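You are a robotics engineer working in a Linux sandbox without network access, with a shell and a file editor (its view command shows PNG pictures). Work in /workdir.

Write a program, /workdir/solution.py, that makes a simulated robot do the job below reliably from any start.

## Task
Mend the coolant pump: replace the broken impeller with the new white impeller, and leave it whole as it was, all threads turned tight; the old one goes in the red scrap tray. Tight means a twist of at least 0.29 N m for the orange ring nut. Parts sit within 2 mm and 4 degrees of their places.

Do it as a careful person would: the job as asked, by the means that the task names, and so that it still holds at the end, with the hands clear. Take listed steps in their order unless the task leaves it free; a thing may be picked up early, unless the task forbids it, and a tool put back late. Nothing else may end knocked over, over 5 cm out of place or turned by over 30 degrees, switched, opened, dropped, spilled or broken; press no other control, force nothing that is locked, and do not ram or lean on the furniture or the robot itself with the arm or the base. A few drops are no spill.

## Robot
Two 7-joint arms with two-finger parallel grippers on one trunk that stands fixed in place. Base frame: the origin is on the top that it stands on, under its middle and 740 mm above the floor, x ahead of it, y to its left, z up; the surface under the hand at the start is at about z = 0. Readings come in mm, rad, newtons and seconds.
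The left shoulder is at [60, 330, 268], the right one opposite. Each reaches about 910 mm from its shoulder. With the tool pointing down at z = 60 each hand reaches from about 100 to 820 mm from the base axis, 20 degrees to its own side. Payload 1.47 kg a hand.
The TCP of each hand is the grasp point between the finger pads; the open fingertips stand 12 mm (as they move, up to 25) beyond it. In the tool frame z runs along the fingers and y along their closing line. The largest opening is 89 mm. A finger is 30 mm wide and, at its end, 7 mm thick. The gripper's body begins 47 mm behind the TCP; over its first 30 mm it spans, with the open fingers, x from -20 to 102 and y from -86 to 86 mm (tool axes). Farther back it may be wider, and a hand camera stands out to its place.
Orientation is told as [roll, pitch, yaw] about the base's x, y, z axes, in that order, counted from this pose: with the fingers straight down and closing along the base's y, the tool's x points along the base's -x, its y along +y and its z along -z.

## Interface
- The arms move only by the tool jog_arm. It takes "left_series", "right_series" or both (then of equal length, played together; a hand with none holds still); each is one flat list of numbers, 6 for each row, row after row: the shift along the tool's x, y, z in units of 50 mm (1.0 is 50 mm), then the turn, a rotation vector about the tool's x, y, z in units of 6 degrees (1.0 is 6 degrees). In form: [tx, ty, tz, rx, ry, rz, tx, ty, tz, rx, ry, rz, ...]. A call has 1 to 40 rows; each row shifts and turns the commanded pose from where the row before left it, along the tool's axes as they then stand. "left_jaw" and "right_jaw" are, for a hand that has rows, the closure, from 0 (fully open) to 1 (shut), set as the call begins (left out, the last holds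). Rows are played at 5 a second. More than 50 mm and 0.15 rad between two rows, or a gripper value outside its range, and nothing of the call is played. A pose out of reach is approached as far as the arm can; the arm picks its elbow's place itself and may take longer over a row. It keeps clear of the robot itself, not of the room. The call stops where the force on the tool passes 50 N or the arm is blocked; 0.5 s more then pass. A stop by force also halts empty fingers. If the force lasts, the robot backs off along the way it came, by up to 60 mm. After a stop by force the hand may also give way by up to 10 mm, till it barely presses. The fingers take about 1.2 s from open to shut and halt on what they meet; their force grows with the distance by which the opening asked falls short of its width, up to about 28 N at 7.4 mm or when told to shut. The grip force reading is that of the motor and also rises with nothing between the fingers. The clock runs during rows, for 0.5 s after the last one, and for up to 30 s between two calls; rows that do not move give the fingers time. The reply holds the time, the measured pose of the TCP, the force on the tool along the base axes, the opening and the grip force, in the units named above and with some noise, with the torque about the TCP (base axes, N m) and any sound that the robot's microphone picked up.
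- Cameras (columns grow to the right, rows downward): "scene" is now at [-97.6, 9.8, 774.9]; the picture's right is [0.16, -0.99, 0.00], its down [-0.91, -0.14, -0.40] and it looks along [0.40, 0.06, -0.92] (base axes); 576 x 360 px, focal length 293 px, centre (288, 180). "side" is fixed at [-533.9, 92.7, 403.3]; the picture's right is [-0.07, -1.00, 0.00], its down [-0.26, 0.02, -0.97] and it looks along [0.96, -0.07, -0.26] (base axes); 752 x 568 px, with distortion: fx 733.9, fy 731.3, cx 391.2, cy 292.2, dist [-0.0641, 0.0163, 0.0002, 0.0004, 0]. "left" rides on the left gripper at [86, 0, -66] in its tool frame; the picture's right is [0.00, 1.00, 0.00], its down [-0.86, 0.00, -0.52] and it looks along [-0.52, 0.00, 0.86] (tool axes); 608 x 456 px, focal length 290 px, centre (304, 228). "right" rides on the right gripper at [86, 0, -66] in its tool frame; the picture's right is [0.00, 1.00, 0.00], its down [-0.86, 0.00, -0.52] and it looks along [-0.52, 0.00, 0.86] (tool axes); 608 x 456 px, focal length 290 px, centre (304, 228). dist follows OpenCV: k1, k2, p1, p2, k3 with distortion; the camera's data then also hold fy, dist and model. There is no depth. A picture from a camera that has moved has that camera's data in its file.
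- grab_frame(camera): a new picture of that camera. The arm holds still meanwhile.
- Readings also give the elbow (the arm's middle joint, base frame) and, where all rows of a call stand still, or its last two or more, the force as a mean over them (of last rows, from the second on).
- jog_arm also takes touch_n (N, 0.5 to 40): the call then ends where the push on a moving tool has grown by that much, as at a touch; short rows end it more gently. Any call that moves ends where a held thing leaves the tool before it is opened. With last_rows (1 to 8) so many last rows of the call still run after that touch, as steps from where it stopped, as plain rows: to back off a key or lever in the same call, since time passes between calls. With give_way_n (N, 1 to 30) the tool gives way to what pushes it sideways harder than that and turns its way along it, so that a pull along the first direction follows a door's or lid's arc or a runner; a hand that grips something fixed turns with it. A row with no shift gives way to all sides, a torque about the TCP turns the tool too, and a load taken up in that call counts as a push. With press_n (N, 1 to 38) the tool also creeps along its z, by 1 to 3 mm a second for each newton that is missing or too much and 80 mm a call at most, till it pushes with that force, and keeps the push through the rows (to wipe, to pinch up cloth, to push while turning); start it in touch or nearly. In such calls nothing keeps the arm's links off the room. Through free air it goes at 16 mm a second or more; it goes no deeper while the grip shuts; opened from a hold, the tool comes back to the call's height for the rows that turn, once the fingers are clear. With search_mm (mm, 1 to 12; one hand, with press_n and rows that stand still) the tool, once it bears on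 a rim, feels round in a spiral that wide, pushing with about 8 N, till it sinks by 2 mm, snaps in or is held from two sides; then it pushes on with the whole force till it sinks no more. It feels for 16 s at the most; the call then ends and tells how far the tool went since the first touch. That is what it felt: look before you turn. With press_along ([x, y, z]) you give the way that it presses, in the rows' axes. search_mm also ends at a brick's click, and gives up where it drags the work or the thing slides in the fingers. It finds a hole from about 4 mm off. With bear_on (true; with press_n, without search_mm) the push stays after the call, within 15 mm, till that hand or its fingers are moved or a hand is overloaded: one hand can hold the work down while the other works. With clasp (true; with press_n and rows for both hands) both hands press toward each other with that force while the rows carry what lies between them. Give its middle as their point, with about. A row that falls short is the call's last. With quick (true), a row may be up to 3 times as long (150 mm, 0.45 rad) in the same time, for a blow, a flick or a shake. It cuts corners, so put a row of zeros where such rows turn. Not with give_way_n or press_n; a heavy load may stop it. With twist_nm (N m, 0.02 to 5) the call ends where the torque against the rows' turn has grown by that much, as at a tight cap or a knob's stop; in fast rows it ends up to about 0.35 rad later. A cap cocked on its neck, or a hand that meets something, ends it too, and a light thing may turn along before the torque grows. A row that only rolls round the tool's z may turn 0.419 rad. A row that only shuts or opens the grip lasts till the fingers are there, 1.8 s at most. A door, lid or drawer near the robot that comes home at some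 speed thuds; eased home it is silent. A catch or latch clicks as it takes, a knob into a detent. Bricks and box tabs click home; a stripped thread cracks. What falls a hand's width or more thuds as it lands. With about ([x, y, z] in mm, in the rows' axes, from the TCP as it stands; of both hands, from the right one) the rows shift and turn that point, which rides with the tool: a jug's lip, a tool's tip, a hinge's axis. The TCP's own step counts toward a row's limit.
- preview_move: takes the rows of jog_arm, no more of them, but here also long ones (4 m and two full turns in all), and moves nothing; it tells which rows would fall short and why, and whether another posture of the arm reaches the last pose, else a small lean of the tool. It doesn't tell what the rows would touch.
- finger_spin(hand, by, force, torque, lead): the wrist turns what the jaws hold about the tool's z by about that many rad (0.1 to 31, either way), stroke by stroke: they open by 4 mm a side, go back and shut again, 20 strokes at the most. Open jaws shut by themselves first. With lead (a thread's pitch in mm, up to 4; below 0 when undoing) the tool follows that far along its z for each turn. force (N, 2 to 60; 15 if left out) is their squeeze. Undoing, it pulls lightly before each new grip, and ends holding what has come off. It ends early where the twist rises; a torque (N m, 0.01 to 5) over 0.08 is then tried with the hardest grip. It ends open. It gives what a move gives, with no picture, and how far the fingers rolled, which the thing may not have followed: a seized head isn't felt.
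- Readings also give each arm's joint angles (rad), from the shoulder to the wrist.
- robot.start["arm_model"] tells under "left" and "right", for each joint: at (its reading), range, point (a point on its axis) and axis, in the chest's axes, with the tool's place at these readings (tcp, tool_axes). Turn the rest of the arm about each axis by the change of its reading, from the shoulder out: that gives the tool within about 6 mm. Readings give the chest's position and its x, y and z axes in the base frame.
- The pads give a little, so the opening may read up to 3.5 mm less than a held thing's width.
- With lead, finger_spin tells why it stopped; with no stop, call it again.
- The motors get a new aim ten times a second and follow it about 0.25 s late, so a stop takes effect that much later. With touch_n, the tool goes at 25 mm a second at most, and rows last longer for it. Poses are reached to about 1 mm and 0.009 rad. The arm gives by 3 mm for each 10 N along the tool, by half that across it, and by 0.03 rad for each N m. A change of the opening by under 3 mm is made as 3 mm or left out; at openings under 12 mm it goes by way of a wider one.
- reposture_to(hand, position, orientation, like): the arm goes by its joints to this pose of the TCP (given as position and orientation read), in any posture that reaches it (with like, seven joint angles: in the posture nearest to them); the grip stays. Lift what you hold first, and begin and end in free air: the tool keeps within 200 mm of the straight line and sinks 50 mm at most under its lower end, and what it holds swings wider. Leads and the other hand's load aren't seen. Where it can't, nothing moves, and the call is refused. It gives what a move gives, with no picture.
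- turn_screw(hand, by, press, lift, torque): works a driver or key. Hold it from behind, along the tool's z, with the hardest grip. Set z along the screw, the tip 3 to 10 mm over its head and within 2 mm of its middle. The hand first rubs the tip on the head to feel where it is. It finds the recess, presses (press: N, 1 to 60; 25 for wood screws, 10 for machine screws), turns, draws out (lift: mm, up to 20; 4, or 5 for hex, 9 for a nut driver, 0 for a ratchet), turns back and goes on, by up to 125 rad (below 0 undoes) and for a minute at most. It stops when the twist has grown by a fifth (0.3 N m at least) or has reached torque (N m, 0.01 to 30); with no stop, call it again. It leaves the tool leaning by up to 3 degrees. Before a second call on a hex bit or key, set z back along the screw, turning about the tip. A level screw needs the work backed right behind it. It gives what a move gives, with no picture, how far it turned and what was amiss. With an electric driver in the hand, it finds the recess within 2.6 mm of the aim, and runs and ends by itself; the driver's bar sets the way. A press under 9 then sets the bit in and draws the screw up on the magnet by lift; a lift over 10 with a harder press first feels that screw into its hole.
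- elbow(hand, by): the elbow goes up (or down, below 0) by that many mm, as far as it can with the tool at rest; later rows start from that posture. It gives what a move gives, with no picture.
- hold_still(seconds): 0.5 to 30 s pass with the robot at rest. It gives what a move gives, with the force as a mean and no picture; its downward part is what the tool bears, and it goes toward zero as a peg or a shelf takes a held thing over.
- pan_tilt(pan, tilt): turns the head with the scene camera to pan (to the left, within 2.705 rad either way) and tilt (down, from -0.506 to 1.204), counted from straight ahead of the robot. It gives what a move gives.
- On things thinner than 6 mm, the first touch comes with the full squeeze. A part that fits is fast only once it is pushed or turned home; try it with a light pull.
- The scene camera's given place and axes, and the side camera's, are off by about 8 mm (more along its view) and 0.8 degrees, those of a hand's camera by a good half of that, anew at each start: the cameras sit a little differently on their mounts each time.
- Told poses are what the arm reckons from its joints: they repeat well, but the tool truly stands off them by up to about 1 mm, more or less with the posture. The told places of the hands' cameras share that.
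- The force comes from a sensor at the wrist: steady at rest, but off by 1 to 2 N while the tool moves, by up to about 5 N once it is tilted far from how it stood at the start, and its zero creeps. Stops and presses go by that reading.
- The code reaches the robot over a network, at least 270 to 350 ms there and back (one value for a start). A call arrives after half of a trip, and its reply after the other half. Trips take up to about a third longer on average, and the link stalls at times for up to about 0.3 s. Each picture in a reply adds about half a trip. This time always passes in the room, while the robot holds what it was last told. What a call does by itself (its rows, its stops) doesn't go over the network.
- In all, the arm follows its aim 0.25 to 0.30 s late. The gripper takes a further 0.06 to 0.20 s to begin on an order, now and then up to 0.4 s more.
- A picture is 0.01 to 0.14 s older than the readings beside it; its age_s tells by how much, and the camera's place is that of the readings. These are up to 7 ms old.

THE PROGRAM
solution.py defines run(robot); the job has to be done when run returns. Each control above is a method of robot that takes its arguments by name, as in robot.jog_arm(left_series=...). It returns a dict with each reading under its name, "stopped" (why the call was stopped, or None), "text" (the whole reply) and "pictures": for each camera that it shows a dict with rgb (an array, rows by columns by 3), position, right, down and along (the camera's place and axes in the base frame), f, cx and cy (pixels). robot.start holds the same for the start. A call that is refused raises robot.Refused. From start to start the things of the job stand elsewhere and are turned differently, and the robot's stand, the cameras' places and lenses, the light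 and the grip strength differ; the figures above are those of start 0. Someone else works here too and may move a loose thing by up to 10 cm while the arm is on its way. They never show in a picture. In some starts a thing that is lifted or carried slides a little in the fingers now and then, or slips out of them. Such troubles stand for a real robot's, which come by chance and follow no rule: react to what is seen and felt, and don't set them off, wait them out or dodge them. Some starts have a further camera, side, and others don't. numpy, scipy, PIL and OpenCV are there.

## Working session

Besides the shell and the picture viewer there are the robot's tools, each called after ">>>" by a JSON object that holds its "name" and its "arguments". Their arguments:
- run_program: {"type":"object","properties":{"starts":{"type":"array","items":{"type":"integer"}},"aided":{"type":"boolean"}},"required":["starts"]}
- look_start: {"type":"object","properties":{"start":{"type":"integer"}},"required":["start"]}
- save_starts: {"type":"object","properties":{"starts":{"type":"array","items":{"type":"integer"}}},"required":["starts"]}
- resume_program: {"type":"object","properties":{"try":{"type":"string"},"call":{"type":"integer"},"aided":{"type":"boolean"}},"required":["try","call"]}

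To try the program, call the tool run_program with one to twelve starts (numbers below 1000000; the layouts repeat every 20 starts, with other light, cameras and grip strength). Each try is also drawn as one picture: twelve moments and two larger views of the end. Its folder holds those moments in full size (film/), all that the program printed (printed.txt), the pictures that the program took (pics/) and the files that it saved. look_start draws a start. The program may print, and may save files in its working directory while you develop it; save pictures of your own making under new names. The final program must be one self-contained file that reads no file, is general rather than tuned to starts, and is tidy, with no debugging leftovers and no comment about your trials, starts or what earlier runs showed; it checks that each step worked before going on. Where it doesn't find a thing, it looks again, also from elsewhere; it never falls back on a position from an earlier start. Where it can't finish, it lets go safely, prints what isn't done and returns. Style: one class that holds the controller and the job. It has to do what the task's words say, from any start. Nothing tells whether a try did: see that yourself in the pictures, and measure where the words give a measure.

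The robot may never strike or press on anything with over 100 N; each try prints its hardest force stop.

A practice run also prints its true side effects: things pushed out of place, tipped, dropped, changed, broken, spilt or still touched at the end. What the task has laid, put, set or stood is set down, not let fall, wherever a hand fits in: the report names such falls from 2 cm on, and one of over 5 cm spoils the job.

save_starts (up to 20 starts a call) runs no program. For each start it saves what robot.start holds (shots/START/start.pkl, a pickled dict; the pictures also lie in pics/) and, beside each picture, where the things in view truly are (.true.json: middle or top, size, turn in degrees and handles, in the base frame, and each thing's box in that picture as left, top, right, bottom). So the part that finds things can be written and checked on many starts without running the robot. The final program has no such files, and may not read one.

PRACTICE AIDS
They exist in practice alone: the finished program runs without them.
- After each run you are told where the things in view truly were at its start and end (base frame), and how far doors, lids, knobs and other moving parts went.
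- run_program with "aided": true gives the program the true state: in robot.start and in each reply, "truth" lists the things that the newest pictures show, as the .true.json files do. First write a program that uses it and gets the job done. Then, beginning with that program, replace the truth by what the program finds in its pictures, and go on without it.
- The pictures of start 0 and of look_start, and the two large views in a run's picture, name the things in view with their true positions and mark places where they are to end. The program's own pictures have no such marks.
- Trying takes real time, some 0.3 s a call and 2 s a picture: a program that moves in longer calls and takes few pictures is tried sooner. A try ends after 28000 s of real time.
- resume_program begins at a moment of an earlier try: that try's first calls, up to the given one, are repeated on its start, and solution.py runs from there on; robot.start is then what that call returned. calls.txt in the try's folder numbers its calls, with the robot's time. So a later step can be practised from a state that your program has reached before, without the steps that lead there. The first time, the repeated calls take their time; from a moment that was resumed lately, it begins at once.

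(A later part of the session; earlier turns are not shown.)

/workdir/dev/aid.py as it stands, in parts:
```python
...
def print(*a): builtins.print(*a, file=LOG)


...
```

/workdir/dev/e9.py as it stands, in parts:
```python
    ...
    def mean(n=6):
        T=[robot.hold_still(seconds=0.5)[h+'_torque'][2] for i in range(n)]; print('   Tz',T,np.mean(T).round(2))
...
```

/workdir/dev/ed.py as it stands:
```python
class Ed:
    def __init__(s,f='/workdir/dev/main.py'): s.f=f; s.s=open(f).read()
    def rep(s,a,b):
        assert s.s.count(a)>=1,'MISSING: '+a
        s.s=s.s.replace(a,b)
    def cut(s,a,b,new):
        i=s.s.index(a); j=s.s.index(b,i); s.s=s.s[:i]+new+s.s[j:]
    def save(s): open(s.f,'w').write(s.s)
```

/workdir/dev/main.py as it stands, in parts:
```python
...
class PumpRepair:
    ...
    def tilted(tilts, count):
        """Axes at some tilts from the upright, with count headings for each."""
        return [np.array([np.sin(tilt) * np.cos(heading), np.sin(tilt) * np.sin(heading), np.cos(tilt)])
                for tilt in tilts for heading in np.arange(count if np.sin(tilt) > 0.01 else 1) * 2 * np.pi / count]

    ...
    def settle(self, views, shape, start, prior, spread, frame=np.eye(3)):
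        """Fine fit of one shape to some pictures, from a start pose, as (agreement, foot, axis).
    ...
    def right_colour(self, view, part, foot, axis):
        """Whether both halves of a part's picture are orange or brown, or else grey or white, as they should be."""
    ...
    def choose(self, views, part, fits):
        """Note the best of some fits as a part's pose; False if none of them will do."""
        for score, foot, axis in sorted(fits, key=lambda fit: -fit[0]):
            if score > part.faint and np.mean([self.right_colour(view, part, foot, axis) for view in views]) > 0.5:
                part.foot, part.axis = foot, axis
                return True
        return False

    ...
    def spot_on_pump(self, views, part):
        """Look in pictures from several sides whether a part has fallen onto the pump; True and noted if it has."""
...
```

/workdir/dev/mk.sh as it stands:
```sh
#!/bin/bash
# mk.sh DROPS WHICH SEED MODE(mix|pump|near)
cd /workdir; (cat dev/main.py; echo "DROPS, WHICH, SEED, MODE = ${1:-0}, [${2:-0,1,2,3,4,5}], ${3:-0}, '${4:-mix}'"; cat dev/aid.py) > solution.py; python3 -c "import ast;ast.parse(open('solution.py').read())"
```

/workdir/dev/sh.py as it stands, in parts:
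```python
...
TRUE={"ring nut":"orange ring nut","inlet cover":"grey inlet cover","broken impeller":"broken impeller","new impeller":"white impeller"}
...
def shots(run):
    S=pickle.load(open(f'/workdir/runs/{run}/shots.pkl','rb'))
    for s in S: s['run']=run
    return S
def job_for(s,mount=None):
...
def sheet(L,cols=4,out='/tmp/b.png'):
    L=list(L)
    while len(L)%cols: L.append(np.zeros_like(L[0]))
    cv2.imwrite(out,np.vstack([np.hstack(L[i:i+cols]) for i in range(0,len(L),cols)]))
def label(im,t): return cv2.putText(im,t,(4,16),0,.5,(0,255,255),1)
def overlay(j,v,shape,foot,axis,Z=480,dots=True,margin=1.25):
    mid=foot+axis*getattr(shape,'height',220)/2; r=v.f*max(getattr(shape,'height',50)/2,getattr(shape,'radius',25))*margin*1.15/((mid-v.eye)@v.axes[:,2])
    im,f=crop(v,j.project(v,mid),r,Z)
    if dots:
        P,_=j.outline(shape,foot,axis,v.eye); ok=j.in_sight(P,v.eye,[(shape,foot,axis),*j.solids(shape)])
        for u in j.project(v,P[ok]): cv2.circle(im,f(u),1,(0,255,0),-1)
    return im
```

>>> {"name": "run_program", "arguments": {"starts": [0,1,2,3,4,5,8,10,13,15,16,19], "aided": true}}

```text
start 0: the program ran to its end; ended at 163 s after 95 calls; force stops 0; side effects: none; picture: runs/018_start0/film.png
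truly, at the start (base frame, mm): white impeller middle [103.0, -179.0, 27.0], turned -156.0 degrees; grey inlet cover middle [226.0, 57.0, 135.0], turned -135.0 degrees; orange ring nut middle [226.0, 57.0, 120.0], turned -135.0 degrees; red scrap tray top [382.0, 212.0, 4.0], turned -135.0 degrees; leaflet middle [591.0, 56.0, 133.0], turned -139.0 degrees; red scrap tray middle [382.0, 212.0, 15.0], turned -135.0 degrees
truly, at the end (base frame, mm): white impeller middle [103.0, -179.0, 27.0], turned -156.0 degrees; grey inlet cover middle [313.0, 97.0, 21.0], turned -180.0 degrees; orange ring nut middle [198.0, -145.0, 9.0], turned -74.0 degrees; broken impeller middle [226.0, 57.0, 111.0], turned -135.0 degrees; red scrap tray top [382.0, 212.0, 4.0], turned -135.0 degrees; red scrap tray middle [382.0, 212.0, 15.0], turned -135.0 degrees; leaflet middle [591.0, 56.0, 133.0], turned -139.0 degrees
solution.py:119: RuntimeWarning: invalid value encountered in divide
  for tilt in tilts for heading in np.arange(count if np.sin(tilt) > 0.01 else 1) * 2 * np.pi / count]
solution.py:620: RuntimeWarning: invalid value encountered in cast
  clear &= ~shape.section[rows.astype(int), columns.astype(int)].any(1)
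CRASH IndexError: index -9223372036854775808 is out of bounds for axis 0 with size 600

start 1: the program ran to its end; ended at 132 s after 74 calls; force stops 0; side effects: none; picture: runs/018_start1/film.png
truly, at the start (base frame, mm): white impeller middle [162.0, 111.0, 27.0], turned 162.0 degrees; grey inlet cover middle [156.0, -14.0, 135.0], turned -135.0 degrees; orange ring nut middle [156.0, -14.0, 120.0], turned -135.0 degrees; red scrap tray top [311.0, 141.0, 4.0], turned -135.0 degrees; leaflet middle [562.0, 28.0, 133.0], turned -130.0 degrees; red scrap tray middle [311.0, 141.0, 15.0], turned -135.0 degrees
truly, at the end (base frame, mm): white impeller middle [162.0, 111.0, 27.0], turned 162.0 degrees; grey inlet cover middle [156.0, -14.0, 135.0], turned -135.0 degrees; orange ring nut middle [274.0, 11.0, 9.0], turned -116.0 degrees; red scrap tray top [312.0, 142.0, 4.0], turned -135.0 degrees; red scrap tray middle [312.0, 142.0, 15.0], turned -135.0 degrees; leaflet middle [562.0, 28.0, 133.0], turned -130.0 degrees
solution.py:119: RuntimeWarning: invalid value encountered in divide
  for tilt in tilts for heading in np.arange(count if np.sin(tilt) > 0.01 else 1) * 2 * np.pi / count]
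solution.py:620: RuntimeWarning: invalid value encountered in cast
  clear &= ~shape.section[rows.astype(int), columns.astype(int)].any(1)
CRASH IndexError: index -9223372036854775808 is out of bounds for axis 0 with size 600

start 2: the program ran to its end; ended at 184 s after 106 calls; force stops 0; side effects: none; picture: runs/018_start2/film.png
truly, at the start (base frame, mm): white impeller middle [86.0, 87.0, 27.0], turned -14.0 degrees; grey inlet cover middle [226.0, 57.0, 135.0], turned -135.0 degrees; orange ring nut middle [226.0, 57.0, 120.0], turned -135.0 degrees; red scrap tray top [382.0, 212.0, 4.0], turned -135.0 degrees; leaflet middle [530.0, 63.0, 133.0], turned -125.0 degrees; red scrap tray middle [382.0, 212.0, 15.0], turned -135.0 degrees
truly, at the end (base frame, mm): white impeller middle [86.0, 87.0, 27.0], turned -14.0 degrees; grey inlet cover middle [301.0, -83.0, 21.0], turned 52.0 degrees; orange ring nut middle [202.0, -142.0, 9.0], turned -117.0 degrees; broken impeller middle [226.0, 57.0, 111.0], turned -135.0 degrees; red scrap tray top [382.0, 212.0, 4.0], turned -135.0 degrees; red scrap tray middle [382.0, 212.0, 15.0], turned -135.0 degrees; leaflet middle [531.0, 63.0, 133.0], turned -124.0 degrees
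solution.py:119: RuntimeWarning: invalid value encountered in divide
  for tilt in tilts for heading in np.arange(count if np.sin(tilt) > 0.01 else 1) * 2 * np.pi / count]
solution.py:620: RuntimeWarning: invalid value encountered in cast
  clear &= ~shape.section[rows.astype(int), columns.astype(int)].any(1)
CRASH IndexError: index -9223372036854775808 is out of bounds for axis 0 with size 600

start 3: the program ran to its end; ended at 171 s after 98 calls; force stops 0; side effects: none; picture: runs/018_start3/film.png
truly, at the start (base frame, mm): white impeller middle [195.0, -133.0, 27.0], turned 155.0 degrees; grey inlet cover middle [170.0, 0.0, 135.0], turned -90.0 degrees; orange ring nut middle [170.0, 0.0, 120.0], turned -90.0 degrees; red scrap tray top [170.0, 220.0, 4.0], turned -90.0 degrees; leaflet middle [450.0, 357.0, 133.0], turned -64.0 degrees; red scrap tray middle [170.0, 220.0, 15.0], turned -90.0 degrees
truly, at the end (base frame, mm): white impeller middle [195.0, -133.0, 27.0], turned 155.0 degrees; grey inlet cover middle [170.0, 0.0, 135.0], turned -135.0 degrees; orange ring nut middle [293.0, 150.0, 9.0], turned -61.0 degrees; red scrap tray top [170.0, 220.0, 4.0], turned -90.0 degrees; red scrap tray middle [170.0, 220.0, 15.0], turned -90.0 degrees
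solution.py:119: RuntimeWarning: invalid value encountered in divide
  for tilt in tilts for heading in np.arange(count if np.sin(tilt) > 0.01 else 1) * 2 * np.pi / count]
solution.py:620: RuntimeWarning: invalid value encountered in cast
  clear &= ~shape.section[rows.astype(int), columns.astype(int)].any(1)
CRASH IndexError: index -9223372036854775808 is out of bounds for axis 0 with size 600

start 4: the program ran to its end; ended at 201 s after 120 calls; force stops 0; side effects: none; picture: runs/018_start4/film.png
truly, at the start (base frame, mm): white impeller middle [117.0, 117.0, 27.0], turned -39.0 degrees; grey inlet cover middle [156.0, -14.0, 135.0], turned -135.0 degrees; orange ring nut middle [156.0, -14.0, 120.0], turned -135.0 degrees; red scrap tray top [311.0, 141.0, 4.0], turned -135.0 degrees; leaflet middle [599.0, 106.0, 133.0], turned -122.0 degrees; red scrap tray middle [311.0, 141.0, 15.0], turned -135.0 degrees
truly, at the end (base frame, mm): white impeller middle [117.0, 117.0, 27.0], turned -39.0 degrees; grey inlet cover middle [263.0, -77.0, 21.0], turned -135.0 degrees; orange ring nut middle [172.0, -168.0, 9.0], turned -96.0 degrees; broken impeller middle [156.0, -14.0, 111.0], turned -144.0 degrees; red scrap tray top [311.0, 141.0, 4.0], turned -135.0 degrees; red scrap tray middle [311.0, 141.0, 15.0], turned -135.0 degrees
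solution.py:119: RuntimeWarning: invalid value encountered in divide
  for tilt in tilts for heading in np.arange(count if np.sin(tilt) > 0.01 else 1) * 2 * np.pi / count]
solution.py:620: RuntimeWarning: invalid value encountered in cast
  clear &= ~shape.section[rows.astype(int), columns.astype(int)].any(1)
CRASH IndexError: index -9223372036854775808 is out of bounds for axis 0 with size 600

start 5: the program ran to its end; ended at 131 s after 76 calls; force stops 0; side effects: none; picture: runs/018_start5/film.png
truly, at the start (base frame, mm): white impeller middle [55.0, -93.0, 27.0], turned 92.0 degrees; grey inlet cover middle [170.0, -150.0, 135.0], turned -90.0 degrees; orange ring nut middle [170.0, -150.0, 120.0], turned -90.0 degrees; red scrap tray top [170.0, 70.0, 4.0], turned -90.0 degrees; leaflet middle [442.0, 211.0, 133.0], turned -62.0 degrees; red scrap tray middle [170.0, 70.0, 15.0], turned -90.0 degrees
truly, at the end (base frame, mm): white impeller middle [55.0, -93.0, 27.0], turned 92.0 degrees; grey inlet cover middle [171.0, -150.0, 135.0], turned -90.0 degrees; orange ring nut middle [170.0, -150.0, 126.0], turned -97.0 degrees; red scrap tray top [170.0, 70.0, 4.0], turned -90.0 degrees; red scrap tray middle [170.0, 70.0, 15.0], turned -90.0 degrees
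solution.py:119: RuntimeWarning: invalid value encountered in divide
  for tilt in tilts for heading in np.arange(count if np.sin(tilt) > 0.01 else 1) * 2 * np.pi / count]
solution.py:620: RuntimeWarning: invalid value encountered in cast
  clear &= ~shape.section[rows.astype(int), columns.astype(int)].any(1)
CRASH IndexError: index -9223372036854775808 is out of bounds for axis 0 with size 600

start 8: the program ran to its end; ended at 136 s after 73 calls; force stops 0; side effects: none; picture: runs/018_start8/film.png
truly, at the start (base frame, mm): white impeller middle [236.0, -185.0, 27.0], turned 74.0 degrees; grey inlet cover middle [170.0, 0.0, 135.0], turned -90.0 degrees; orange ring nut middle [170.0, 0.0, 120.0], turned -90.0 degrees; red scrap tray top [170.0, 220.0, 4.0], turned -90.0 degrees; leaflet middle [427.0, 282.0, 133.0], turned -63.0 degrees; red scrap tray middle [170.0, 220.0, 15.0], turned -90.0 degrees
truly, at the end (base frame, mm): white impeller middle [236.0, -185.0, 27.0], turned 74.0 degrees; grey inlet cover middle [170.0, 0.0, 135.0], turned -90.0 degrees; orange ring nut middle [124.0, 68.0, 14.0], turned -136.0 degrees; red scrap tray top [170.0, 220.0, 4.0], turned -90.0 degrees; red scrap tray middle [170.0, 220.0, 15.0], turned -90.0 degrees; leaflet middle [427.0, 282.0, 133.0], turned -63.0 degrees
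solution.py:119: RuntimeWarning: invalid value encountered in divide
  for tilt in tilts for heading in np.arange(count if np.sin(tilt) > 0.01 else 1) * 2 * np.pi / count]
solution.py:620: RuntimeWarning: invalid value encountered in cast
  clear &= ~shape.section[rows.astype(int), columns.astype(int)].any(1)
CRASH IndexError: index -9223372036854775808 is out of bounds for axis 0 with size 600

start 10: the program ran to its end; ended at 205 s after 117 calls; force stops 0; side effects: cp worn was dropped, not set down; picture: runs/018_start10/film.png
truly, at the start (base frame, mm): white impeller middle [286.0, -68.0, 27.0], turned -161.0 degrees; grey inlet cover middle [226.0, 57.0, 135.0], turned -135.0 degrees; orange ring nut middle [226.0, 57.0, 120.0], turned -135.0 degrees; broken impeller middle [226.0, 57.0, 111.0], turned -135.0 degrees; red scrap tray top [382.0, 212.0, 4.0], turned -135.0 degrees; leaflet middle [589.0, 82.0, 133.0], turned -137.0 degrees; red scrap tray middle [382.0, 212.0, 15.0], turned -135.0 degrees
truly, at the end (base frame, mm): white impeller middle [286.0, -68.0, 27.0], turned -161.0 degrees; grey inlet cover middle [227.0, -101.0, 21.0], turned -134.0 degrees; orange ring nut middle [151.0, -131.0, 9.0], turned -142.0 degrees; broken impeller middle [177.0, 96.0, 27.0], turned 26.0 degrees; red scrap tray top [382.0, 212.0, 4.0], turned -135.0 degrees; red scrap tray middle [382.0, 212.0, 15.0], turned -135.0 degrees; leaflet middle [589.0, 82.0, 133.0], turned -137.0 degrees
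solution.py:119: RuntimeWarning: invalid value encountered in divide
  for tilt in tilts for heading in np.arange(count if np.sin(tilt) > 0.01 else 1) * 2 * np.pi / count]
solution.py:620: RuntimeWarning: invalid value encountered in cast
  clear &= ~shape.section[rows.astype(int), columns.astype(int)].any(1)
CRASH IndexError: index -9223372036854775808 is out of bounds for axis 0 with size 600

start 13: the program ran to its end; ended at 200 s after 119 calls; force stops 0; side effects: none; picture: runs/018_start13/film.png
truly, at the start (base frame, mm): white impeller middle [284.0, -56.0, 27.0], turned -141.0 degrees; grey inlet cover middle [226.0, 57.0, 135.0], turned -135.0 degrees; orange ring nut middle [226.0, 57.0, 120.0], turned -135.0 degrees; broken impeller middle [226.0, 57.0, 111.0], turned -135.0 degrees; red scrap tray top [382.0, 212.0, 4.0], turned -135.0 degrees; leaflet middle [596.0, 116.0, 133.0], turned -132.0 degrees; red scrap tray middle [382.0, 212.0, 15.0], turned -135.0 degrees
truly, at the end (base frame, mm): white impeller middle [284.0, -56.0, 27.0], turned -141.0 degrees; grey inlet cover middle [78.0, -147.0, 21.0], turned -75.0 degrees; orange ring nut middle [171.0, -144.0, 9.0], turned -145.0 degrees; broken impeller middle [226.0, 56.0, 111.0], turned -142.0 degrees; red scrap tray top [382.0, 212.0, 4.0], turned -135.0 degrees; red scrap tray middle [382.0, 212.0, 15.0], turned -135.0 degrees; leaflet middle [596.0, 116.0, 133.0], turned -132.0 degrees
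solution.py:119: RuntimeWarning: invalid value encountered in divide
  for tilt in tilts for heading in np.arange(count if np.sin(tilt) > 0.01 else 1) * 2 * np.pi / count]
solution.py:620: RuntimeWarning: invalid value encountered in cast
  clear &= ~shape.section[rows.astype(int), columns.astype(int)].any(1)
CRASH IndexError: index -9223372036854775808 is out of bounds for axis 0 with size 600

start 15: the program ran to its end; ended at 142 s after 76 calls; force stops 0; side effects: none; picture: runs/018_start15/film.png
truly, at the start (base frame, mm): white impeller middle [181.0, -161.0, 27.0], turned -61.0 degrees; grey inlet cover middle [170.0, -50.0, 135.0], turned -90.0 degrees; orange ring nut middle [170.0, -50.0, 120.0], turned -90.0 degrees; red scrap tray top [170.0, 170.0, 4.0], turned -90.0 degrees; leaflet middle [446.0, 292.0, 133.0], turned -72.0 degrees; red scrap tray middle [170.0, 170.0, 15.0], turned -90.0 degrees
truly, at the end (base frame, mm): white impeller middle [181.0, -161.0, 27.0], turned -61.0 degrees; grey inlet cover middle [170.0, -50.0, 135.0], turned -90.0 degrees; orange ring nut middle [170.0, -50.0, 126.0], turned -131.0 degrees; red scrap tray top [170.0, 170.0, 4.0], turned -90.0 degrees; red scrap tray middle [170.0, 170.0, 15.0], turned -90.0 degrees; leaflet middle [446.0, 292.0, 133.0], turned -72.0 degrees
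solution.py:119: RuntimeWarning: invalid value encountered in divide
  for tilt in tilts for heading in np.arange(count if np.sin(tilt) > 0.01 else 1) * 2 * np.pi / count]
solution.py:620: RuntimeWarning: invalid value encountered in cast
  clear &= ~shape.section[rows.astype(int), columns.astype(int)].any(1)
CRASH IndexError: index -9223372036854775808 is out of bounds for axis 0 with size 600

start 16: the program ran to its end; ended at 163 s after 95 calls; force stops 0; side effects: none; picture: runs/018_start16/film.png
truly, at the start (base frame, mm): white impeller middle [131.0, 68.0, 27.0], turned 39.0 degrees; grey inlet cover middle [297.0, 127.0, 135.0], turned -135.0 degrees; orange ring nut middle [297.0, 127.0, 120.0], turned -135.0 degrees; red scrap tray top [452.0, 283.0, 4.0], turned -135.0 degrees; leaflet middle [677.0, 178.0, 133.0], turned -126.0 degrees; red scrap tray middle [452.0, 283.0, 15.0], turned -135.0 degrees
truly, at the end (base frame, mm): white impeller middle [131.0, 68.0, 27.0], turned 39.0 degrees; grey inlet cover middle [181.0, 188.0, 21.0], turned -126.0 degrees; orange ring nut middle [269.0, -75.0, 9.0], turned -177.0 degrees; broken impeller middle [297.0, 127.0, 111.0], turned -135.0 degrees; red scrap tray top [452.0, 283.0, 4.0], turned -135.0 degrees; red scrap tray middle [452.0, 283.0, 15.0], turned -135.0 degrees; leaflet middle [677.0, 178.0, 133.0], turned -126.0 degrees
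solution.py:119: RuntimeWarning: invalid value encountered in divide
  for tilt in tilts for heading in np.arange(count if np.sin(tilt) > 0.01 else 1) * 2 * np.pi / count]
solution.py:620: RuntimeWarning: invalid value encountered in cast
  clear &= ~shape.section[rows.astype(int), columns.astype(int)].any(1)
CRASH IndexError: index -9223372036854775808 is out of bounds for axis 0 with size 600

start 19: the program ran to its end; ended at 264 s after 158 calls; force stops 0; side effects: none; picture: runs/018_start19/film.png
truly, at the start (base frame, mm): white impeller middle [39.0, -97.0, 27.0], turned 95.0 degrees; grey inlet cover middle [170.0, -50.0, 135.0], turned -90.0 degrees; orange ring nut middle [170.0, -50.0, 120.0], turned -90.0 degrees; red scrap tray top [170.0, 170.0, 4.0], turned -90.0 degrees; leaflet middle [433.0, 291.0, 133.0], turned -62.0 degrees; red scrap tray middle [170.0, 170.0, 15.0], turned -90.0 degrees
truly, at the end (base frame, mm): white impeller middle [167.0, -49.0, 127.0], turned 104.0 degrees; grey inlet cover middle [274.0, 174.0, 21.0], turned -90.0 degrees; orange ring nut middle [290.0, 100.0, 9.0], turned -35.0 degrees; broken impeller middle [171.0, 168.0, 31.0], turned -86.0 degrees; red scrap tray top [170.0, 170.0, 4.0], turned -90.0 degrees; red scrap tray middle [170.0, 170.0, 15.0], turned -90.0 degrees; leaflet middle [433.0, 291.0, 133.0], turned -62.0 degrees
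solution.py:119: RuntimeWarning: invalid value encountered in divide
  for tilt in tilts for heading in np.arange(count if np.sin(tilt) > 0.01 else 1) * 2 * np.pi / count]
solution.py:620: RuntimeWarning: invalid value encountered in cast
  clear &= ~shape.section[rows.astype(int), columns.astype(int)].any(1)
CRASH IndexError: index -9223372036854775808 is out of bounds for axis 0 with size 600
```

```bash
cd /workdir && python3 - <<'E'
import sys; sys.path.insert(0,'/workdir/dev')
from ed import Ed
e=Ed(); e.rep("self.tilted([0.1 * ring], 6 * ring)","self.tilted([0.1 * ring], max(6 * ring, 1))"); e.save()
E
cat > dev/t_pump.py <<'E'
# replay the three-view look at the pump: t_pump.py RUNPREFIX...
import sys,time; sys.path.insert(0,'/workdir/dev')
from sh import *
L=[]
for run in sorted(r.split('/')[-1] for a in sys.argv[1:] for r in glob.glob(f'/workdir/runs/{a}*')):
    S=[s for s in shots(run) if s['by'][-2:]==['look_for','look_round']]
    for i in range(0,len(S)-2,3):
        JV=[job_for(s) for s in S[i:i+3]]; j=JV[0][0]; V=[v for _,v in JV]; p=[p for p in j.parts if p.foot is None][0]
        t=[s['truth'].get(TRUE[p.name]) for s in S[i:i+3]]; t=([x for x in t if x]+[None])[0]
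        sc=[]; o=j.settle; j.settle=lambda *a,**k:(sc.append(o(*a,**k)),sc[-1])[1]; t0=time.time()
        ok=j.spot_on_pump(V,p); b=max(sc,key=lambda x:x[0]); f,a=(p.foot,p.axis) if ok else b[1:]
        on=bool(t) and t['centre'][2]>80; err=f+a*p.height/2-t['centre'] if on else None
        bad=ok!=on or (on and np.abs(err).max()>3)
        print('BAD' if bad else '   ',run,S[i]['n'],p.name[:6],ok,[round(float(x[0]),2) for x in sc],[int(j.right_colour(v,p,f,a)) for v in V],'tilt',round(np.degrees(np.arccos(min(1,a[2])))),t and t['tilt'],err,round(time.time()-t0))
        if bad or (on and t['tilt']>4): L+=[label(overlay(j,v,p,f,a,260,margin=1.5),f"{run} {S[i]['n']}") for v in V]
if L: sheet(L[:24],6)
E
python3 dev/t_pump.py 018
```

```text
    018_start0 91 inlet  False [0.18, 0.17, 0.18, 0.14] [0, 0, 0] tilt 26 0 None 5
    018_start1 70 ring n False [0.23, 0.24, 0.23, 0.26] [0, 0, 0] tilt 30 180 None 5
    018_start10 113 broken False [0.24, 0.23, 0.24, 0.24] [0, 0, 0] tilt 4 0 None 3
    018_start13 115 broken True [0.66, 0.67, 0.67, 0.66] [1, 1, 1] tilt 0 0 [-0.02  0.22 -0.58] 3
    018_start15 72 ring n True [0.69, 0.69, 0.69, 0.69] [1, 1, 1] tilt 0 0 [-0.32  1.25 -0.26] 6
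    018_start16 91 inlet  False [0.16, 0.24, 0.19, 0.2] [0, 0, 0] tilt 22 0 None 6
    018_start19 154 new im True [0.34, 0.34, 0.34, 0.34] [1, 1, 1] tilt 15 15 [0.39 0.2  0.06] 3
    018_start2 102 inlet  False [0.18, 0.21, 0.14, 0.21] [0, 0, 0] tilt 21 0 None 6
BAD 018_start3 94 inlet  False [0.36, 0.36, 0.36, 0.34] [1, 1, 1] tilt 0 0 [-0.45  0.14 -0.46] 6
    018_start4 116 broken True [0.63, 0.62, 0.63, 0.63] [1, 1, 1] tilt 0 0 [ 0.28 -0.63 -0.47] 3
    018_start5 72 ring n True [0.7, 0.7, 0.7, 0.7] [1, 1, 1] tilt 0 0 [-0.58  0.07 -0.07] 6
    018_start8 69 ring n False [0.23, 0.26, 0.28, 0.26] [0, 0, 0] tilt 28 169 None 6
```

```bash
cd /workdir && python3 - <<'E'
import sys; sys.path.insert(0,'/workdir/dev')
from ed import Ed
e=Ed()
e.rep("def choose(self, views, part, fits):","def choose(self, views, part, fits, least):")
e.rep("if score > part.faint and np.mean(","if score > least and np.mean(")
e.rep("return self.choose([view], part, fits)","return self.choose([view], part, fits, part.faint)")
e.rep('''        return self.choose(views, part, [self.settle(plain, part, start, start, (3, 3, 3, 0.06, 0.06, 0.06))
                                         for _, start in starts[:4]])''','''        fits = [self.settle(plain, part, start, start, (3, 3, 3, 0.06, 0.06, 0.06)) for _, start in starts[:4]]
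        return self.choose(views, part, fits, 0.26)''')
e.save()
E
python3 dev/t_pump.py 018_start3 018_start19; dev/mk.sh 3 0,1,2,3,4,5 1 any
```

```text
    018_start19 154 new im True [0.34, 0.34, 0.34, 0.34] [1, 1, 1] tilt 15 15 [0.39 0.2  0.06] 3
    018_start3 94 inlet  True [0.36, 0.36, 0.36, 0.34] [1, 1, 1] tilt 0 0 [-0.45  0.14 -0.46] 6
```

>>> {"name": "run_program", "arguments": {"starts": [0,1,2,3,4,5,8,10,13,15,16,19], "aided": true}}

```text
start 0: the program ran to its end; ended at 410 s after 222 calls; force stops 0; side effects: none; picture: runs/019_start0/film.png
truly, at the start (base frame, mm): white impeller middle [103.0, -179.0, 27.0], turned -156.0 degrees; grey inlet cover middle [226.0, 57.0, 135.0], turned -135.0 degrees; orange ring nut middle [226.0, 57.0, 120.0], turned -135.0 degrees; red scrap tray top [382.0, 212.0, 4.0], turned -135.0 degrees; leaflet middle [591.0, 56.0, 133.0], turned -139.0 degrees; red scrap tray middle [382.0, 212.0, 15.0], turned -135.0 degrees
truly, at the end (base frame, mm): white impeller middle [226.0, 57.0, 111.0], turned -155.0 degrees; grey inlet cover middle [355.0, 14.0, 21.0], turned -13.0 degrees; orange ring nut middle [198.0, -145.0, 9.0], turned -74.0 degrees; broken impeller middle [381.0, 212.0, 31.0], turned -135.0 degrees; red scrap tray top [382.0, 213.0, 4.0], turned -135.0 degrees
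NOT DONE 410

start 1: the program ran to its end; ended at 1141 s after 494 calls; force stops 0; side effects: none; picture: runs/019_start1/film.png
truly, at the start (base frame, mm): white impeller middle [162.0, 111.0, 27.0], turned 162.0 degrees; grey inlet cover middle [156.0, -14.0, 135.0], turned -135.0 degrees; orange ring nut middle [156.0, -14.0, 120.0], turned -135.0 degrees; red scrap tray top [311.0, 141.0, 4.0], turned -135.0 degrees; leaflet middle [562.0, 28.0, 133.0], turned -130.0 degrees; red scrap tray middle [311.0, 141.0, 15.0], turned -135.0 degrees
truly, at the end (base frame, mm): white impeller middle [163.0, 112.0, 27.0], turned 162.0 degrees; grey inlet cover middle [127.0, 86.0, 28.0], turned -66.0 degrees; orange ring nut middle [337.0, -37.0, 9.0], turned 14.0 degrees; broken impeller middle [156.0, -14.0, 111.0], turned -135.0 degrees; red scrap tray top [311.0, 142.0, 4.0], turned -135.0 degrees
NOT DONE 1141

start 2: the program ran to its end; ended at 779 s after 450 calls; force stops 0; side effects: none; picture: runs/019_start2/film.png
truly, at the start (base frame, mm): white impeller middle [86.0, 87.0, 27.0], turned -14.0 degrees; grey inlet cover middle [226.0, 57.0, 135.0], turned -135.0 degrees; orange ring nut middle [226.0, 57.0, 120.0], turned -135.0 degrees; red scrap tray top [382.0, 212.0, 4.0], turned -135.0 degrees; leaflet middle [530.0, 63.0, 133.0], turned -125.0 degrees; red scrap tray middle [382.0, 212.0, 15.0], turned -135.0 degrees
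truly, at the end (base frame, mm): white impeller middle [226.0, 56.0, 111.0], turned -76.0 degrees; grey inlet cover middle [226.0, 56.0, 135.0], turned -138.0 degrees; orange ring nut middle [226.0, 57.0, 120.0], turned -135.0 degrees; broken impeller middle [380.0, 209.0, 31.0], turned -128.0 degrees; red scrap tray top [382.0, 212.0, 4.0], turned -135.0 degrees
done 779

start 3: the program ran to its end; ended at 770 s after 439 calls; force stops 0; side effects: none; picture: runs/019_start3/film.png
truly, at the start (base frame, mm): white impeller middle [195.0, -133.0, 27.0], turned 155.0 degrees; grey inlet cover middle [170.0, 0.0, 135.0], turned -90.0 degrees; orange ring nut middle [170.0, 0.0, 120.0], turned -90.0 degrees; red scrap tray top [170.0, 220.0, 4.0], turned -90.0 degrees; leaflet middle [450.0, 357.0, 133.0], turned -64.0 degrees; red scrap tray middle [170.0, 220.0, 15.0], turned -90.0 degrees
truly, at the end (base frame, mm): white impeller middle [170.0, 0.0, 111.0], turned 154.0 degrees; grey inlet cover middle [170.0, 0.0, 135.0], turned -89.0 degrees; orange ring nut middle [170.0, 0.0, 120.0], turned -33.0 degrees; broken impeller middle [172.0, 219.0, 31.0], turned -150.0 degrees; red scrap tray top [170.0, 220.0, 4.0], turned -90.0 degrees
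done 770

start 4: the program ran to its end; ended at 845 s after 489 calls; force stops 0; side effects: none; picture: runs/019_start4/film.png
truly, at the start (base frame, mm): white impeller middle [117.0, 117.0, 27.0], turned -39.0 degrees; grey inlet cover middle [156.0, -14.0, 135.0], turned -135.0 degrees; orange ring nut middle [156.0, -14.0, 120.0], turned -135.0 degrees; red scrap tray top [311.0, 141.0, 4.0], turned -135.0 degrees; leaflet middle [599.0, 106.0, 133.0], turned -122.0 degrees; red scrap tray middle [311.0, 141.0, 15.0], turned -135.0 degrees
truly, at the end (base frame, mm): white impeller middle [156.0, -14.0, 111.0], turned -8.0 degrees; grey inlet cover middle [156.0, -14.0, 135.0], turned -134.0 degrees; orange ring nut middle [156.0, -14.0, 120.0], turned -125.0 degrees; broken impeller middle [309.0, 140.0, 31.0], turned -137.0 degrees; red scrap tray top [311.0, 141.0, 4.0], turned -135.0 degrees
done 845

start 5: the program ran to its end; ended at 670 s after 397 calls; force stops 0; side effects: none; picture: runs/019_start5/film.png
truly, at the start (base frame, mm): white impeller middle [55.0, -93.0, 27.0], turned 92.0 degrees; grey inlet cover middle [170.0, -150.0, 135.0], turned -90.0 degrees; orange ring nut middle [170.0, -150.0, 120.0], turned -90.0 degrees; red scrap tray top [170.0, 70.0, 4.0], turned -90.0 degrees; leaflet middle [442.0, 211.0, 133.0], turned -62.0 degrees; red scrap tray middle [170.0, 70.0, 15.0], turned -90.0 degrees
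truly, at the end (base frame, mm): white impeller middle [170.0, -150.0, 111.0], turned 94.0 degrees; grey inlet cover middle [170.0, -149.0, 135.0], turned -68.0 degrees; orange ring nut middle [170.0, -150.0, 120.0], turned 45.0 degrees; broken impeller middle [169.0, 80.0, 31.0], turned 125.0 degrees; red scrap tray top [170.0, 75.0, 4.0], turned -91.0 degrees
done 670

start 8: the program ran to its end; ended at 413 s after 221 calls; force stops 0; side effects: none; picture: runs/019_start8/film.png
truly, at the start (base frame, mm): white impeller middle [236.0, -185.0, 27.0], turned 74.0 degrees; grey inlet cover middle [170.0, 0.0, 135.0], turned -90.0 degrees; orange ring nut middle [170.0, 0.0, 120.0], turned -90.0 degrees; red scrap tray top [170.0, 220.0, 4.0], turned -90.0 degrees; leaflet middle [427.0, 282.0, 133.0], turned -63.0 degrees; red scrap tray middle [170.0, 220.0, 15.0], turned -90.0 degrees
truly, at the end (base frame, mm): white impeller middle [67.0, -2.0, 20.0], turned 34.0 degrees; grey inlet cover middle [291.0, 37.0, 21.0], turned -90.0 degrees; orange ring nut middle [93.0, -108.0, 9.0], turned -162.0 degrees; broken impeller middle [169.0, 225.0, 31.0], turned -26.0 degrees; red scrap tray top [170.0, 220.0, 4.0], turned -90.0 degrees
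NOT DONE 413

start 10: the program ran to its end; ended at 975 s after 550 calls; force stops 0; side effects: none; picture: runs/019_start10/film.png
truly, at the start (base frame, mm): white impeller middle [286.0, -68.0, 27.0], turned -161.0 degrees; grey inlet cover middle [226.0, 57.0, 135.0], turned -135.0 degrees; orange ring nut middle [226.0, 57.0, 120.0], turned -135.0 degrees; broken impeller middle [226.0, 57.0, 111.0], turned -135.0 degrees; red scrap tray top [382.0, 212.0, 4.0], turned -135.0 degrees; leaflet middle [589.0, 82.0, 133.0], turned -137.0 degrees; red scrap tray middle [382.0, 212.0, 15.0], turned -135.0 degrees
truly, at the end (base frame, mm): white impeller middle [226.0, 57.0, 111.0], turned -166.0 degrees; grey inlet cover middle [226.0, 56.0, 135.0], turned 136.0 degrees; orange ring nut middle [226.0, 57.0, 120.0], turned -119.0 degrees; broken impeller middle [380.0, 213.0, 24.0], turned 103.0 degrees; red scrap tray top [382.0, 212.0, 4.0], turned -135.0 degrees
done 975

start 13: the program ran to its end; ended at 727 s after 441 calls; force stops 0; side effects: none; picture: runs/019_start13/film.png
truly, at the start (base frame, mm): white impeller middle [284.0, -56.0, 27.0], turned -141.0 degrees; grey inlet cover middle [226.0, 57.0, 135.0], turned -135.0 degrees; orange ring nut middle [226.0, 57.0, 120.0], turned -135.0 degrees; broken impeller middle [226.0, 57.0, 111.0], turned -135.0 degrees; red scrap tray top [382.0, 212.0, 4.0], turned -135.0 degrees; leaflet middle [596.0, 116.0, 133.0], turned -132.0 degrees; red scrap tray middle [382.0, 212.0, 15.0], turned -135.0 degrees
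truly, at the end (base frame, mm): white impeller middle [226.0, 56.0, 111.0], turned 152.0 degrees; grey inlet cover middle [227.0, 57.0, 135.0], turned 38.0 degrees; orange ring nut middle [226.0, 57.0, 120.0], turned -180.0 degrees; broken impeller middle [381.0, 208.0, 31.0], turned -136.0 degrees; red scrap tray top [382.0, 212.0, 4.0], turned -135.0 degrees
done 726

start 15: the program ran to its end; ended at 346 s after 184 calls; force stops 0; side effects: cp worn was dropped, not set down; picture: runs/019_start15/film.png
truly, at the start (base frame, mm): white impeller middle [181.0, -161.0, 27.0], turned -61.0 degrees; grey inlet cover middle [170.0, -50.0, 135.0], turned -90.0 degrees; orange ring nut middle [170.0, -50.0, 120.0], turned -90.0 degrees; red scrap tray top [170.0, 170.0, 4.0], turned -90.0 degrees; leaflet middle [446.0, 292.0, 133.0], turned -72.0 degrees; red scrap tray middle [170.0, 170.0, 15.0], turned -90.0 degrees
truly, at the end (base frame, mm): white impeller middle [181.0, -161.0, 27.0], turned -61.0 degrees; grey inlet cover middle [292.0, 191.0, 21.0], turned -90.0 degrees; orange ring nut middle [292.0, 101.0, 9.0], turned -42.0 degrees; broken impeller middle [71.0, -57.0, 20.0], turned -80.0 degrees; red scrap tray top [170.0, 170.0, 4.0], turned -90.0 degrees
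NOT DONE 346

start 16: the program ran to its end; ended at 312 s after 162 calls; force stops 0; side effects: none; picture: runs/019_start16/film.png
truly, at the start (base frame, mm): white impeller middle [131.0, 68.0, 27.0], turned 39.0 degrees; grey inlet cover middle [297.0, 127.0, 135.0], turned -135.0 degrees; orange ring nut middle [297.0, 127.0, 120.0], turned -135.0 degrees; red scrap tray top [452.0, 283.0, 4.0], turned -135.0 degrees; leaflet middle [677.0, 178.0, 133.0], turned -126.0 degrees; red scrap tray middle [452.0, 283.0, 15.0], turned -135.0 degrees
truly, at the end (base frame, mm): white impeller middle [-31.0, 60.0, 20.0], turned -32.0 degrees; grey inlet cover middle [93.0, 150.0, 18.0], turned -65.0 degrees; orange ring nut middle [268.0, -73.0, 9.0], turned -121.0 degrees; broken impeller middle [452.0, 280.0, 31.0], turned -135.0 degrees; red scrap tray top [452.0, 283.0, 4.0], turned -135.0 degrees
NOT DONE 311

start 19: the program ran to its end; ended at 414 s after 204 calls; force stops 0; side effects: none; picture: runs/019_start19/film.png
truly, at the start (base frame, mm): white impeller middle [39.0, -97.0, 27.0], turned 95.0 degrees; grey inlet cover middle [170.0, -50.0, 135.0], turned -90.0 degrees; orange ring nut middle [170.0, -50.0, 120.0], turned -90.0 degrees; red scrap tray top [170.0, 170.0, 4.0], turned -90.0 degrees; leaflet middle [433.0, 291.0, 133.0], turned -62.0 degrees; red scrap tray middle [170.0, 170.0, 15.0], turned -90.0 degrees
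truly, at the end (base frame, mm): white impeller middle [78.0, -38.0, 27.0], turned 97.0 degrees; grey inlet cover middle [289.0, 40.0, 21.0], turned -90.0 degrees; orange ring nut middle [289.0, 160.0, 9.0], turned -39.0 degrees; broken impeller middle [172.0, 169.0, 31.0], turned 150.0 degrees; red scrap tray top [170.0, 170.0, 4.0], turned -90.0 degrees
NOT DONE 414
```

```bash
cd /workdir && for s in 0 1 8 15 16 19; do echo "--- $s"; grep -v "^   #" runs/019_start$s/log.txt | tac | sed '/INJECTED/q' | tac | grep -v "STEP\|travel .* cpu\|scan.*none" | cut -c1-150 | awk '!seen[$0]++' | head -16; done
```

```text
--- 0
#200 t=357 INJECTED DROP near inlet cover [275.2   9.  163.7   0.8  -0.5]
Mishap: (let go on purpose).
#213 t=372 on pump False inlet cover [0.15, 0.16, 0.14, 0.17] ([355.0, 14.0, 21.0], 0) cpu 5.6
#216 t=383 scan inlet cover [0.94] mid [355.  14.  20.] tilt 0/0 err [ 0.3  0.3 -0.5]
#219 t=387 scan inlet cover [0.95] mid [355.  13.  20.] tilt 0/0 err [ 0.2 -1.  -0.7]
#219 t=387 best hand None 
Mishap: there is no clear way to the inlet cover.
Could not bring the inlet cover to the pump. Not done: the inlet cover is not set in the pump; the ring nut is not set in the pump; the ring nut is no
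cpu 62.181690575
--- 1
#92 t=176 INJECTED DROP near inlet cover [169.6  66.3 192.7  -0.7   0.5]
Mishap: (let go on purpose).
#105 t=191 on pump False inlet cover [0.15, 0.15, 0.14, 0.16] ([127.0, 86.0, 28.0], 54) cpu 8.6
#165 t=337 mount [ 1.99 -3.25 -0.33] [ 3.13 -2.17 -2.1 ] pump [155.64 -13.98   0.  ] [337.0, -37.0, 9.0]
#195 t=411 scan inlet cover [0.39, 0.51] mid [112.  29.  18.] tilt 114/54 err [-14.6 -56.5 -10. ]
#207 t=435 scan inlet cover [0.39, 0.57] mid [-212.   51.   18.] tilt 114/54 err [-338.8  -35.1  -10. ]
#220 t=469 scan inlet cover [0.63, 0.64] mid [-175.  -54.   18.] tilt 114/54 err [-302.4 -139.7  -10. ]
#226 t=485 scan inlet cover [0.47, 0.62] mid [-61. -62.  18.] tilt 114/54 err [-188.1 -148.   -10. ]
#238 t=518 scan inlet cover [0.55, 0.57] mid [ -83. -122.   18.] tilt 114/54 err [-209.9 -208.2   -9.9]
#248 t=540 scan inlet cover [0.66, 0.66] mid [-166.   62.   18.] tilt 114/54 err [-293.2  -23.9  -10.1]
#267 t=590 scan inlet cover [0.55] mid [ 95. -20.  18.] tilt 114/54 err [ -32.  -105.9  -10.1]
Mishap: the inlet cover was not found.
#292 t=644 on pump False inlet cover [0.15, 0.17, 0.15, 0.12] ([127.0, 86.0, 28.0], 54) cpu 8.3
#305 t=684 scan inlet cover [0.57, 0.6] mid [-171.  -71.   18.] tilt 114/54 err [-297.6 -157.   -10.2]
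#311 t=698 scan inlet cover [0.48, 0.6] mid [-82. -53.  18.] tilt 114/54 err [-209.1 -138.8   -9.8]
#349 t=790 scan inlet cover [0.72, 0.72] mid [-177.  -80.   21.] tilt 0/54 err [-304.1 -165.7   -7.2]
--- 8
#199 t=364 INJECTED DROP near new impeller [101.  -63.  200.   -2.4  -0.8]
Mishap: (let go on purpose).
#205 t=373 scan new impeller [0.78, 0.78] mid [197. -40.  26.] tilt 0/75 err [130.5 -37.8   6.5]
#208 t=378 scan new impeller [0.43, 0.46] mid [137. -99.  17.] tilt 121/75 err [ 69.8 -96.9  -2.8]
#211 t=385 scan new impeller [0.44, 0.49] mid [220. -46.  20.] tilt 75/75 err [152.8 -43.9   0. ]
#215 t=393 scan new impeller [0.53, 0.62] mid [183. -58.  20.] tilt 75/75 err [116.3 -56.4   0.2]
#218 t=398 scan new impeller [0.52, 0.56] mid [180. -54.  20.] tilt 75/75 err [112.8 -51.6   0.3]
#218 t=398 best hand None 
#218 t=398 best hand None ROUGH
Mishap: there is no clear way to the new impeller.
Could not bring the new impeller to the pump. Not done: the new impeller is not set in the pump; the inlet cover is not set in the pump; the ring nut 
cpu 64.2450151
--- 15
#159 t=287 INJECTED DROP near broken impeller [128.5 -91.  162.3   0.3   0.7]
Mishap: (let go on purpose).
#172 t=305 on pump False broken impeller [0.21, 0.24, 0.25, 0.22] ([71.0, -57.0, 20.0], 75) cpu 3.0
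#175 t=318 scan broken impeller [0.31, 0.68] mid [ 72. -56.  20.] tilt 75/75 err [ 1.  1. -0.]
#178 t=324 scan broken impeller [0.74] mid [ 71. -56.  19.] tilt 75/75 err [ 0.3  0.9 -0.5]
#178 t=324 best hand None 
#178 t=324 best hand None ROUGH
Mishap: there is no clear way to the broken impeller.
#181 t=333 best hand None 
#181 t=333 best hand None ROUGH
Could not bring the broken impeller to the tray. Not done: the broken impeller is not set in the tray; the new impeller is not set in the pump; the in
cpu 37.387387179
--- 16
#136 t=252 INJECTED DROP near new impeller [210.  122.7 162.3  -2.4   0.6]
Mishap: (let go on purpose).
#149 t=269 on pump False new impeller [0.22, 0.15, 0.17, 0.23] ([-31.0, 60.0, 20.0], 75) cpu 3.7
#152 t=278 scan new impeller [0.72, 0.72] mid [-15.  75.  17.] tilt 121/75 err [15.9 15.5 -2.6]
#155 t=288 scan new impeller [0.38, 0.72] mid [-32.  58.  20.] tilt 75/75 err [-1.1 -1.5  0.2]
#159 t=294 scan new impeller [0.35, 0.73] mid [-32.  59.  20.] tilt 75/75 err [-1.1 -1.1  0.2]
#159 t=294 best hand None 
#159 t=294 best hand None ROUGH
Mishap: there is no clear way to the new impeller.
Could not bring the new impeller to the pump. Not done: the new impeller is not set in the pump; the inlet cover is not set in the pump; the ring nut 
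cpu 43.135369384
--- 19
#4 t=9 tray True [168. 180.   0.] 90 None
#17 t=29 mount [-1.09 -4.58  9.57] [-3.13  6.45  1.76] pump [171.08 -50.77   0.  ] [170.0, -50.0, 120.0]
#20 t=35 scan new impeller [0.34, 0.48] mid [  42. -100.   26.] tilt 0/0 err [ 3.  -3.4 -0.5]
#23 t=41 scan new impeller [0.25, 0.74] mid [ 40. -98.  27.] tilt 0/0 err [ 1.4 -1.2 -0.4]
#26 t=46 spot ring nut [0.9] mid [171. -51. 119.] tilt 0/0 err [ 1.2 -0.7 -0.5]
#29 t=50 spot ring nut [0.88] mid [171. -51. 120.] tilt 0/0 err [ 1.2 -0.9 -0.2]
#37 t=67 roll 5.80 stop=False z 138.0 F [-3.4  0.   0.8] T -0.03
#43 t=82 roll 5.80 stop=False z 140.0 F [-2.4  3.6 -1.6] T -0.03
#49 t=98 roll 5.80 stop=False z 141.5 F [-4.3  0.3  1.1] T -0.05
#55 t=109 roll 3.37 stop=False z 142.8 F [-3.8  0.8  1.1] T 0.02
#63 t=122 load ring nut [0.91, 0.91] slid [-0.7 -0.  -0. ] mid [290. 159.  39.] tilt 1/0 err [ 0.7 -0.5 -0.5]
#67 t=130 lowered high -0.1 F [-0.4 -0.2  0.5]
#70 t=133 spot ring nut [0.95] mid [290. 159.   9.] tilt 0/0 err [ 1.3 -1.5 -0.2]
#73 t=138 spot inlet cover [0.82] mid [171. -51. 135.] tilt 0/0 err [ 1.3 -0.8 -0.1]
#76 t=142 spot inlet cover [0.78] mid [171. -51. 134.] tilt 0/0 err [ 1.5 -1.  -0.6]
#78 t=146 closed inlet cover 22.6 [ 0.42 -0.   39.1 ] F [-0.2  0.3  0.3]
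```

```bash
cd /workdir && for s in 2 3 4 5 10 13; do echo "--- $s"; grep "Mishap\|FAILED\|on pump\|INJECTED\|REFUSED\|ROUGH\|Could" runs/019_start$s/log.txt | grep -v purpose | cut -c1-150 | head -20; done
```

```text
--- 2
#92 t=166 INJECTED DROP near inlet cover [267.7  16.9 182.   -1.8  -0.6]
#105 t=184 on pump False inlet cover [0.2, 0.19, 0.18, 0.19] ([276.0, -7.0, 21.0], 0) cpu 8.8
#124 t=229 INJECTED DROP pump broken impeller [229.8  59.9 195.3  -2.8  -0.1]
#139 t=247 on pump True broken impeller [0.3, 0.3, 0.3, 0.3] mid [225.  58. 127.] tilt 12/11 err [ 0.4 -0.1 -0.3] cpu 3.6
#174 t=311 INJECTED DROP pump new impeller [231.4  60.1 191.   -2.7  -0. ]
#189 t=329 on pump True new impeller [0.29, 0.29, 0.29, 0.29] mid [227.  58. 127.] tilt 10/10 err [ 0.1 -0.7 -0. ] cpu 2.9
#209 t=367 lower FAILED high 3.6 F [0.2 1.8 1.3]
#220 t=395 lower FAILED high 3.2 F [0.3 1.6 1.3]
#231 t=426 lower FAILED high 3.5 F [0.2 2.4 1.8]
Mishap: the new impeller does not go down to its place.
Mishap: the new impeller slipped out of the fingers.
--- 3
#83 t=153 INJECTED DROP pump inlet cover [166.7   1.6 191.2  -0.3   0.2]
#98 t=172 on pump True inlet cover [0.36, 0.36, 0.36, 0.36] mid [169.   0. 135.] tilt 0/0 err [-0.5  0.  -0.4] cpu 6.6
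#133 t=236 INJECTED DROP pump broken impeller [174.9  -2.  190.7   0.3  -0.1]
#148 t=255 on pump True broken impeller [0.27, 0.27, 0.27, 0.27] mid [169.  -3. 128.] tilt 18/17 err [-0.6  0.1  0.6] cpu 2.6
#226 t=391 INJECTED DROP near ring nut [203.5  52.4 175.7  -1.3   0.8]
#239 t=408 on pump False ring nut [0.27, 0.29, 0.29, 0.29] ([246.0, 51.0, 9.0], 180) cpu 6.0
--- 4
#108 t=189 INJECTED DROP pump broken impeller [152.8  -5.9 191.1   3.1   0.1]
#123 t=207 on pump True broken impeller [0.58, 0.58, 0.58, 0.58] mid [156. -15. 111.] tilt 1/0 err [-0.  -0.7 -0. ] cpu 2.6
#157 t=273 INJECTED DROP near new impeller [ 80.    0.2 193.2   0.5   0.3]
#170 t=290 on pump False new impeller [0.27, 0.27, 0.24, 0.23] ([79.0, 65.0, 18.0], 121) cpu 2.6
#176 t=301 best hand right ROUGH
#264 t=466 spot FAILED inlet cover [0.11, 0.11] mid [ 174. -169.   20.] tilt 0/0 err [-25.5 -49.8  -0.9]
Mishap: the inlet cover is not where it was.
#308 t=546 INJECTED DROP pump ring nut [159.5 -13.6 195.6   2.4  -0.2]
#323 t=564 on pump True ring nut [0.71, 0.71, 0.71, 0.71] mid [156. -14. 126.] tilt 1/0 err [ 0.  -0.5  0.2] cpu 8.6
Mishap: the ring nut is stuck.
Mishap: the ring nut is stuck.
Mishap: the ring nut is stuck.
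--- 5
#61 t=112 INJECTED DROP pump ring nut [ 171.5 -154.6  195.1   -2.3    0.2]
#76 t=131 on pump True ring nut [0.69, 0.69, 0.69, 0.69] mid [ 170. -150.  126.] tilt 0/0 err [-0.5 -0.   0. ] cpu 8.1
#123 t=209 INJECTED DROP near inlet cover [167.2 -70.9 197.4  -2.4  -0.9]
#136 t=226 on pump False inlet cover [0.17, 0.2, 0.19, 0.16] ([136.0, -64.0, 21.0], 0) cpu 8.5
#154 t=271 INJECTED DROP near broken impeller [ 212.8 -215.   162.    -1.8   -0.9]
#167 t=288 on pump False broken impeller [0.2, 0.2, 0.16, 0.19] ([274.0, -298.0, 20.0], 75) cpu 3.4
Mishap: the broken impeller slipped out of the fingers.
#195 t=344 spot FAILED broken impeller [0.07, 0.08] mid [ 250. -287.   26.] tilt 0/0 err [-58.5  10.7  -0.7]
Mishap: the broken impeller is not where it was.
--- 10
#111 t=197 INJECTED DROP near broken impeller [182.6 109.7 169.3  -2.9  -0.7]
#124 t=214 on pump False broken impeller [0.23, 0.22, 0.16, 0.2] ([121.0, 204.0, 20.0], 75) cpu 4.3
#181 t=329 INJECTED DROP near new impeller [247.2 116.5 165.    2.9   0.8]
#194 t=344 on pump False new impeller [0.27, 0.26, 0.26, 0.24] ([264.0, 326.0, 20.0], 75) cpu 2.9
#384 t=722 INJECTED DROP pump ring nut [221.7  59.5 186.2   0.6  -0.1]
#399 t=740 on pump True ring nut [0.7, 0.7, 0.7, 0.7] mid [226.  56. 126.] tilt 0/0 err [-0.3 -0.8  0.1] cpu 9.2
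Mishap: the ring nut is stuck.
Mishap: the ring nut is stuck.
--- 13
#105 t=185 INJECTED DROP pump broken impeller [226.3  56.3 189.5   1.4   0.1]
#120 t=201 on pump True broken impeller [0.67, 0.67, 0.67, 0.67] mid [227.  57. 111.] tilt 0/0 err [-0.4 -0.3 -0.3] cpu 3.7
#154 t=260 INJECTED DROP near new impeller [265.2 -11.4 174.   -2.5   0.6]
#167 t=276 on pump False new impeller [0.23, 0.22, 0.23, 0.2] ([281.0, -69.0, 18.0], 121) cpu 3.0
#173 t=288 best hand left ROUGH
#194 t=328 best hand left ROUGH
#273 t=466 INJECTED DROP pump inlet cover [227.9  52.8 184.9   0.3  -0.2]
#288 t=483 on pump True inlet cover [0.47, 0.47, 0.47, 0.47] mid [226.  56. 135.] tilt 0/0 err [-0.1  0.1 -0.5] cpu 6.5
```

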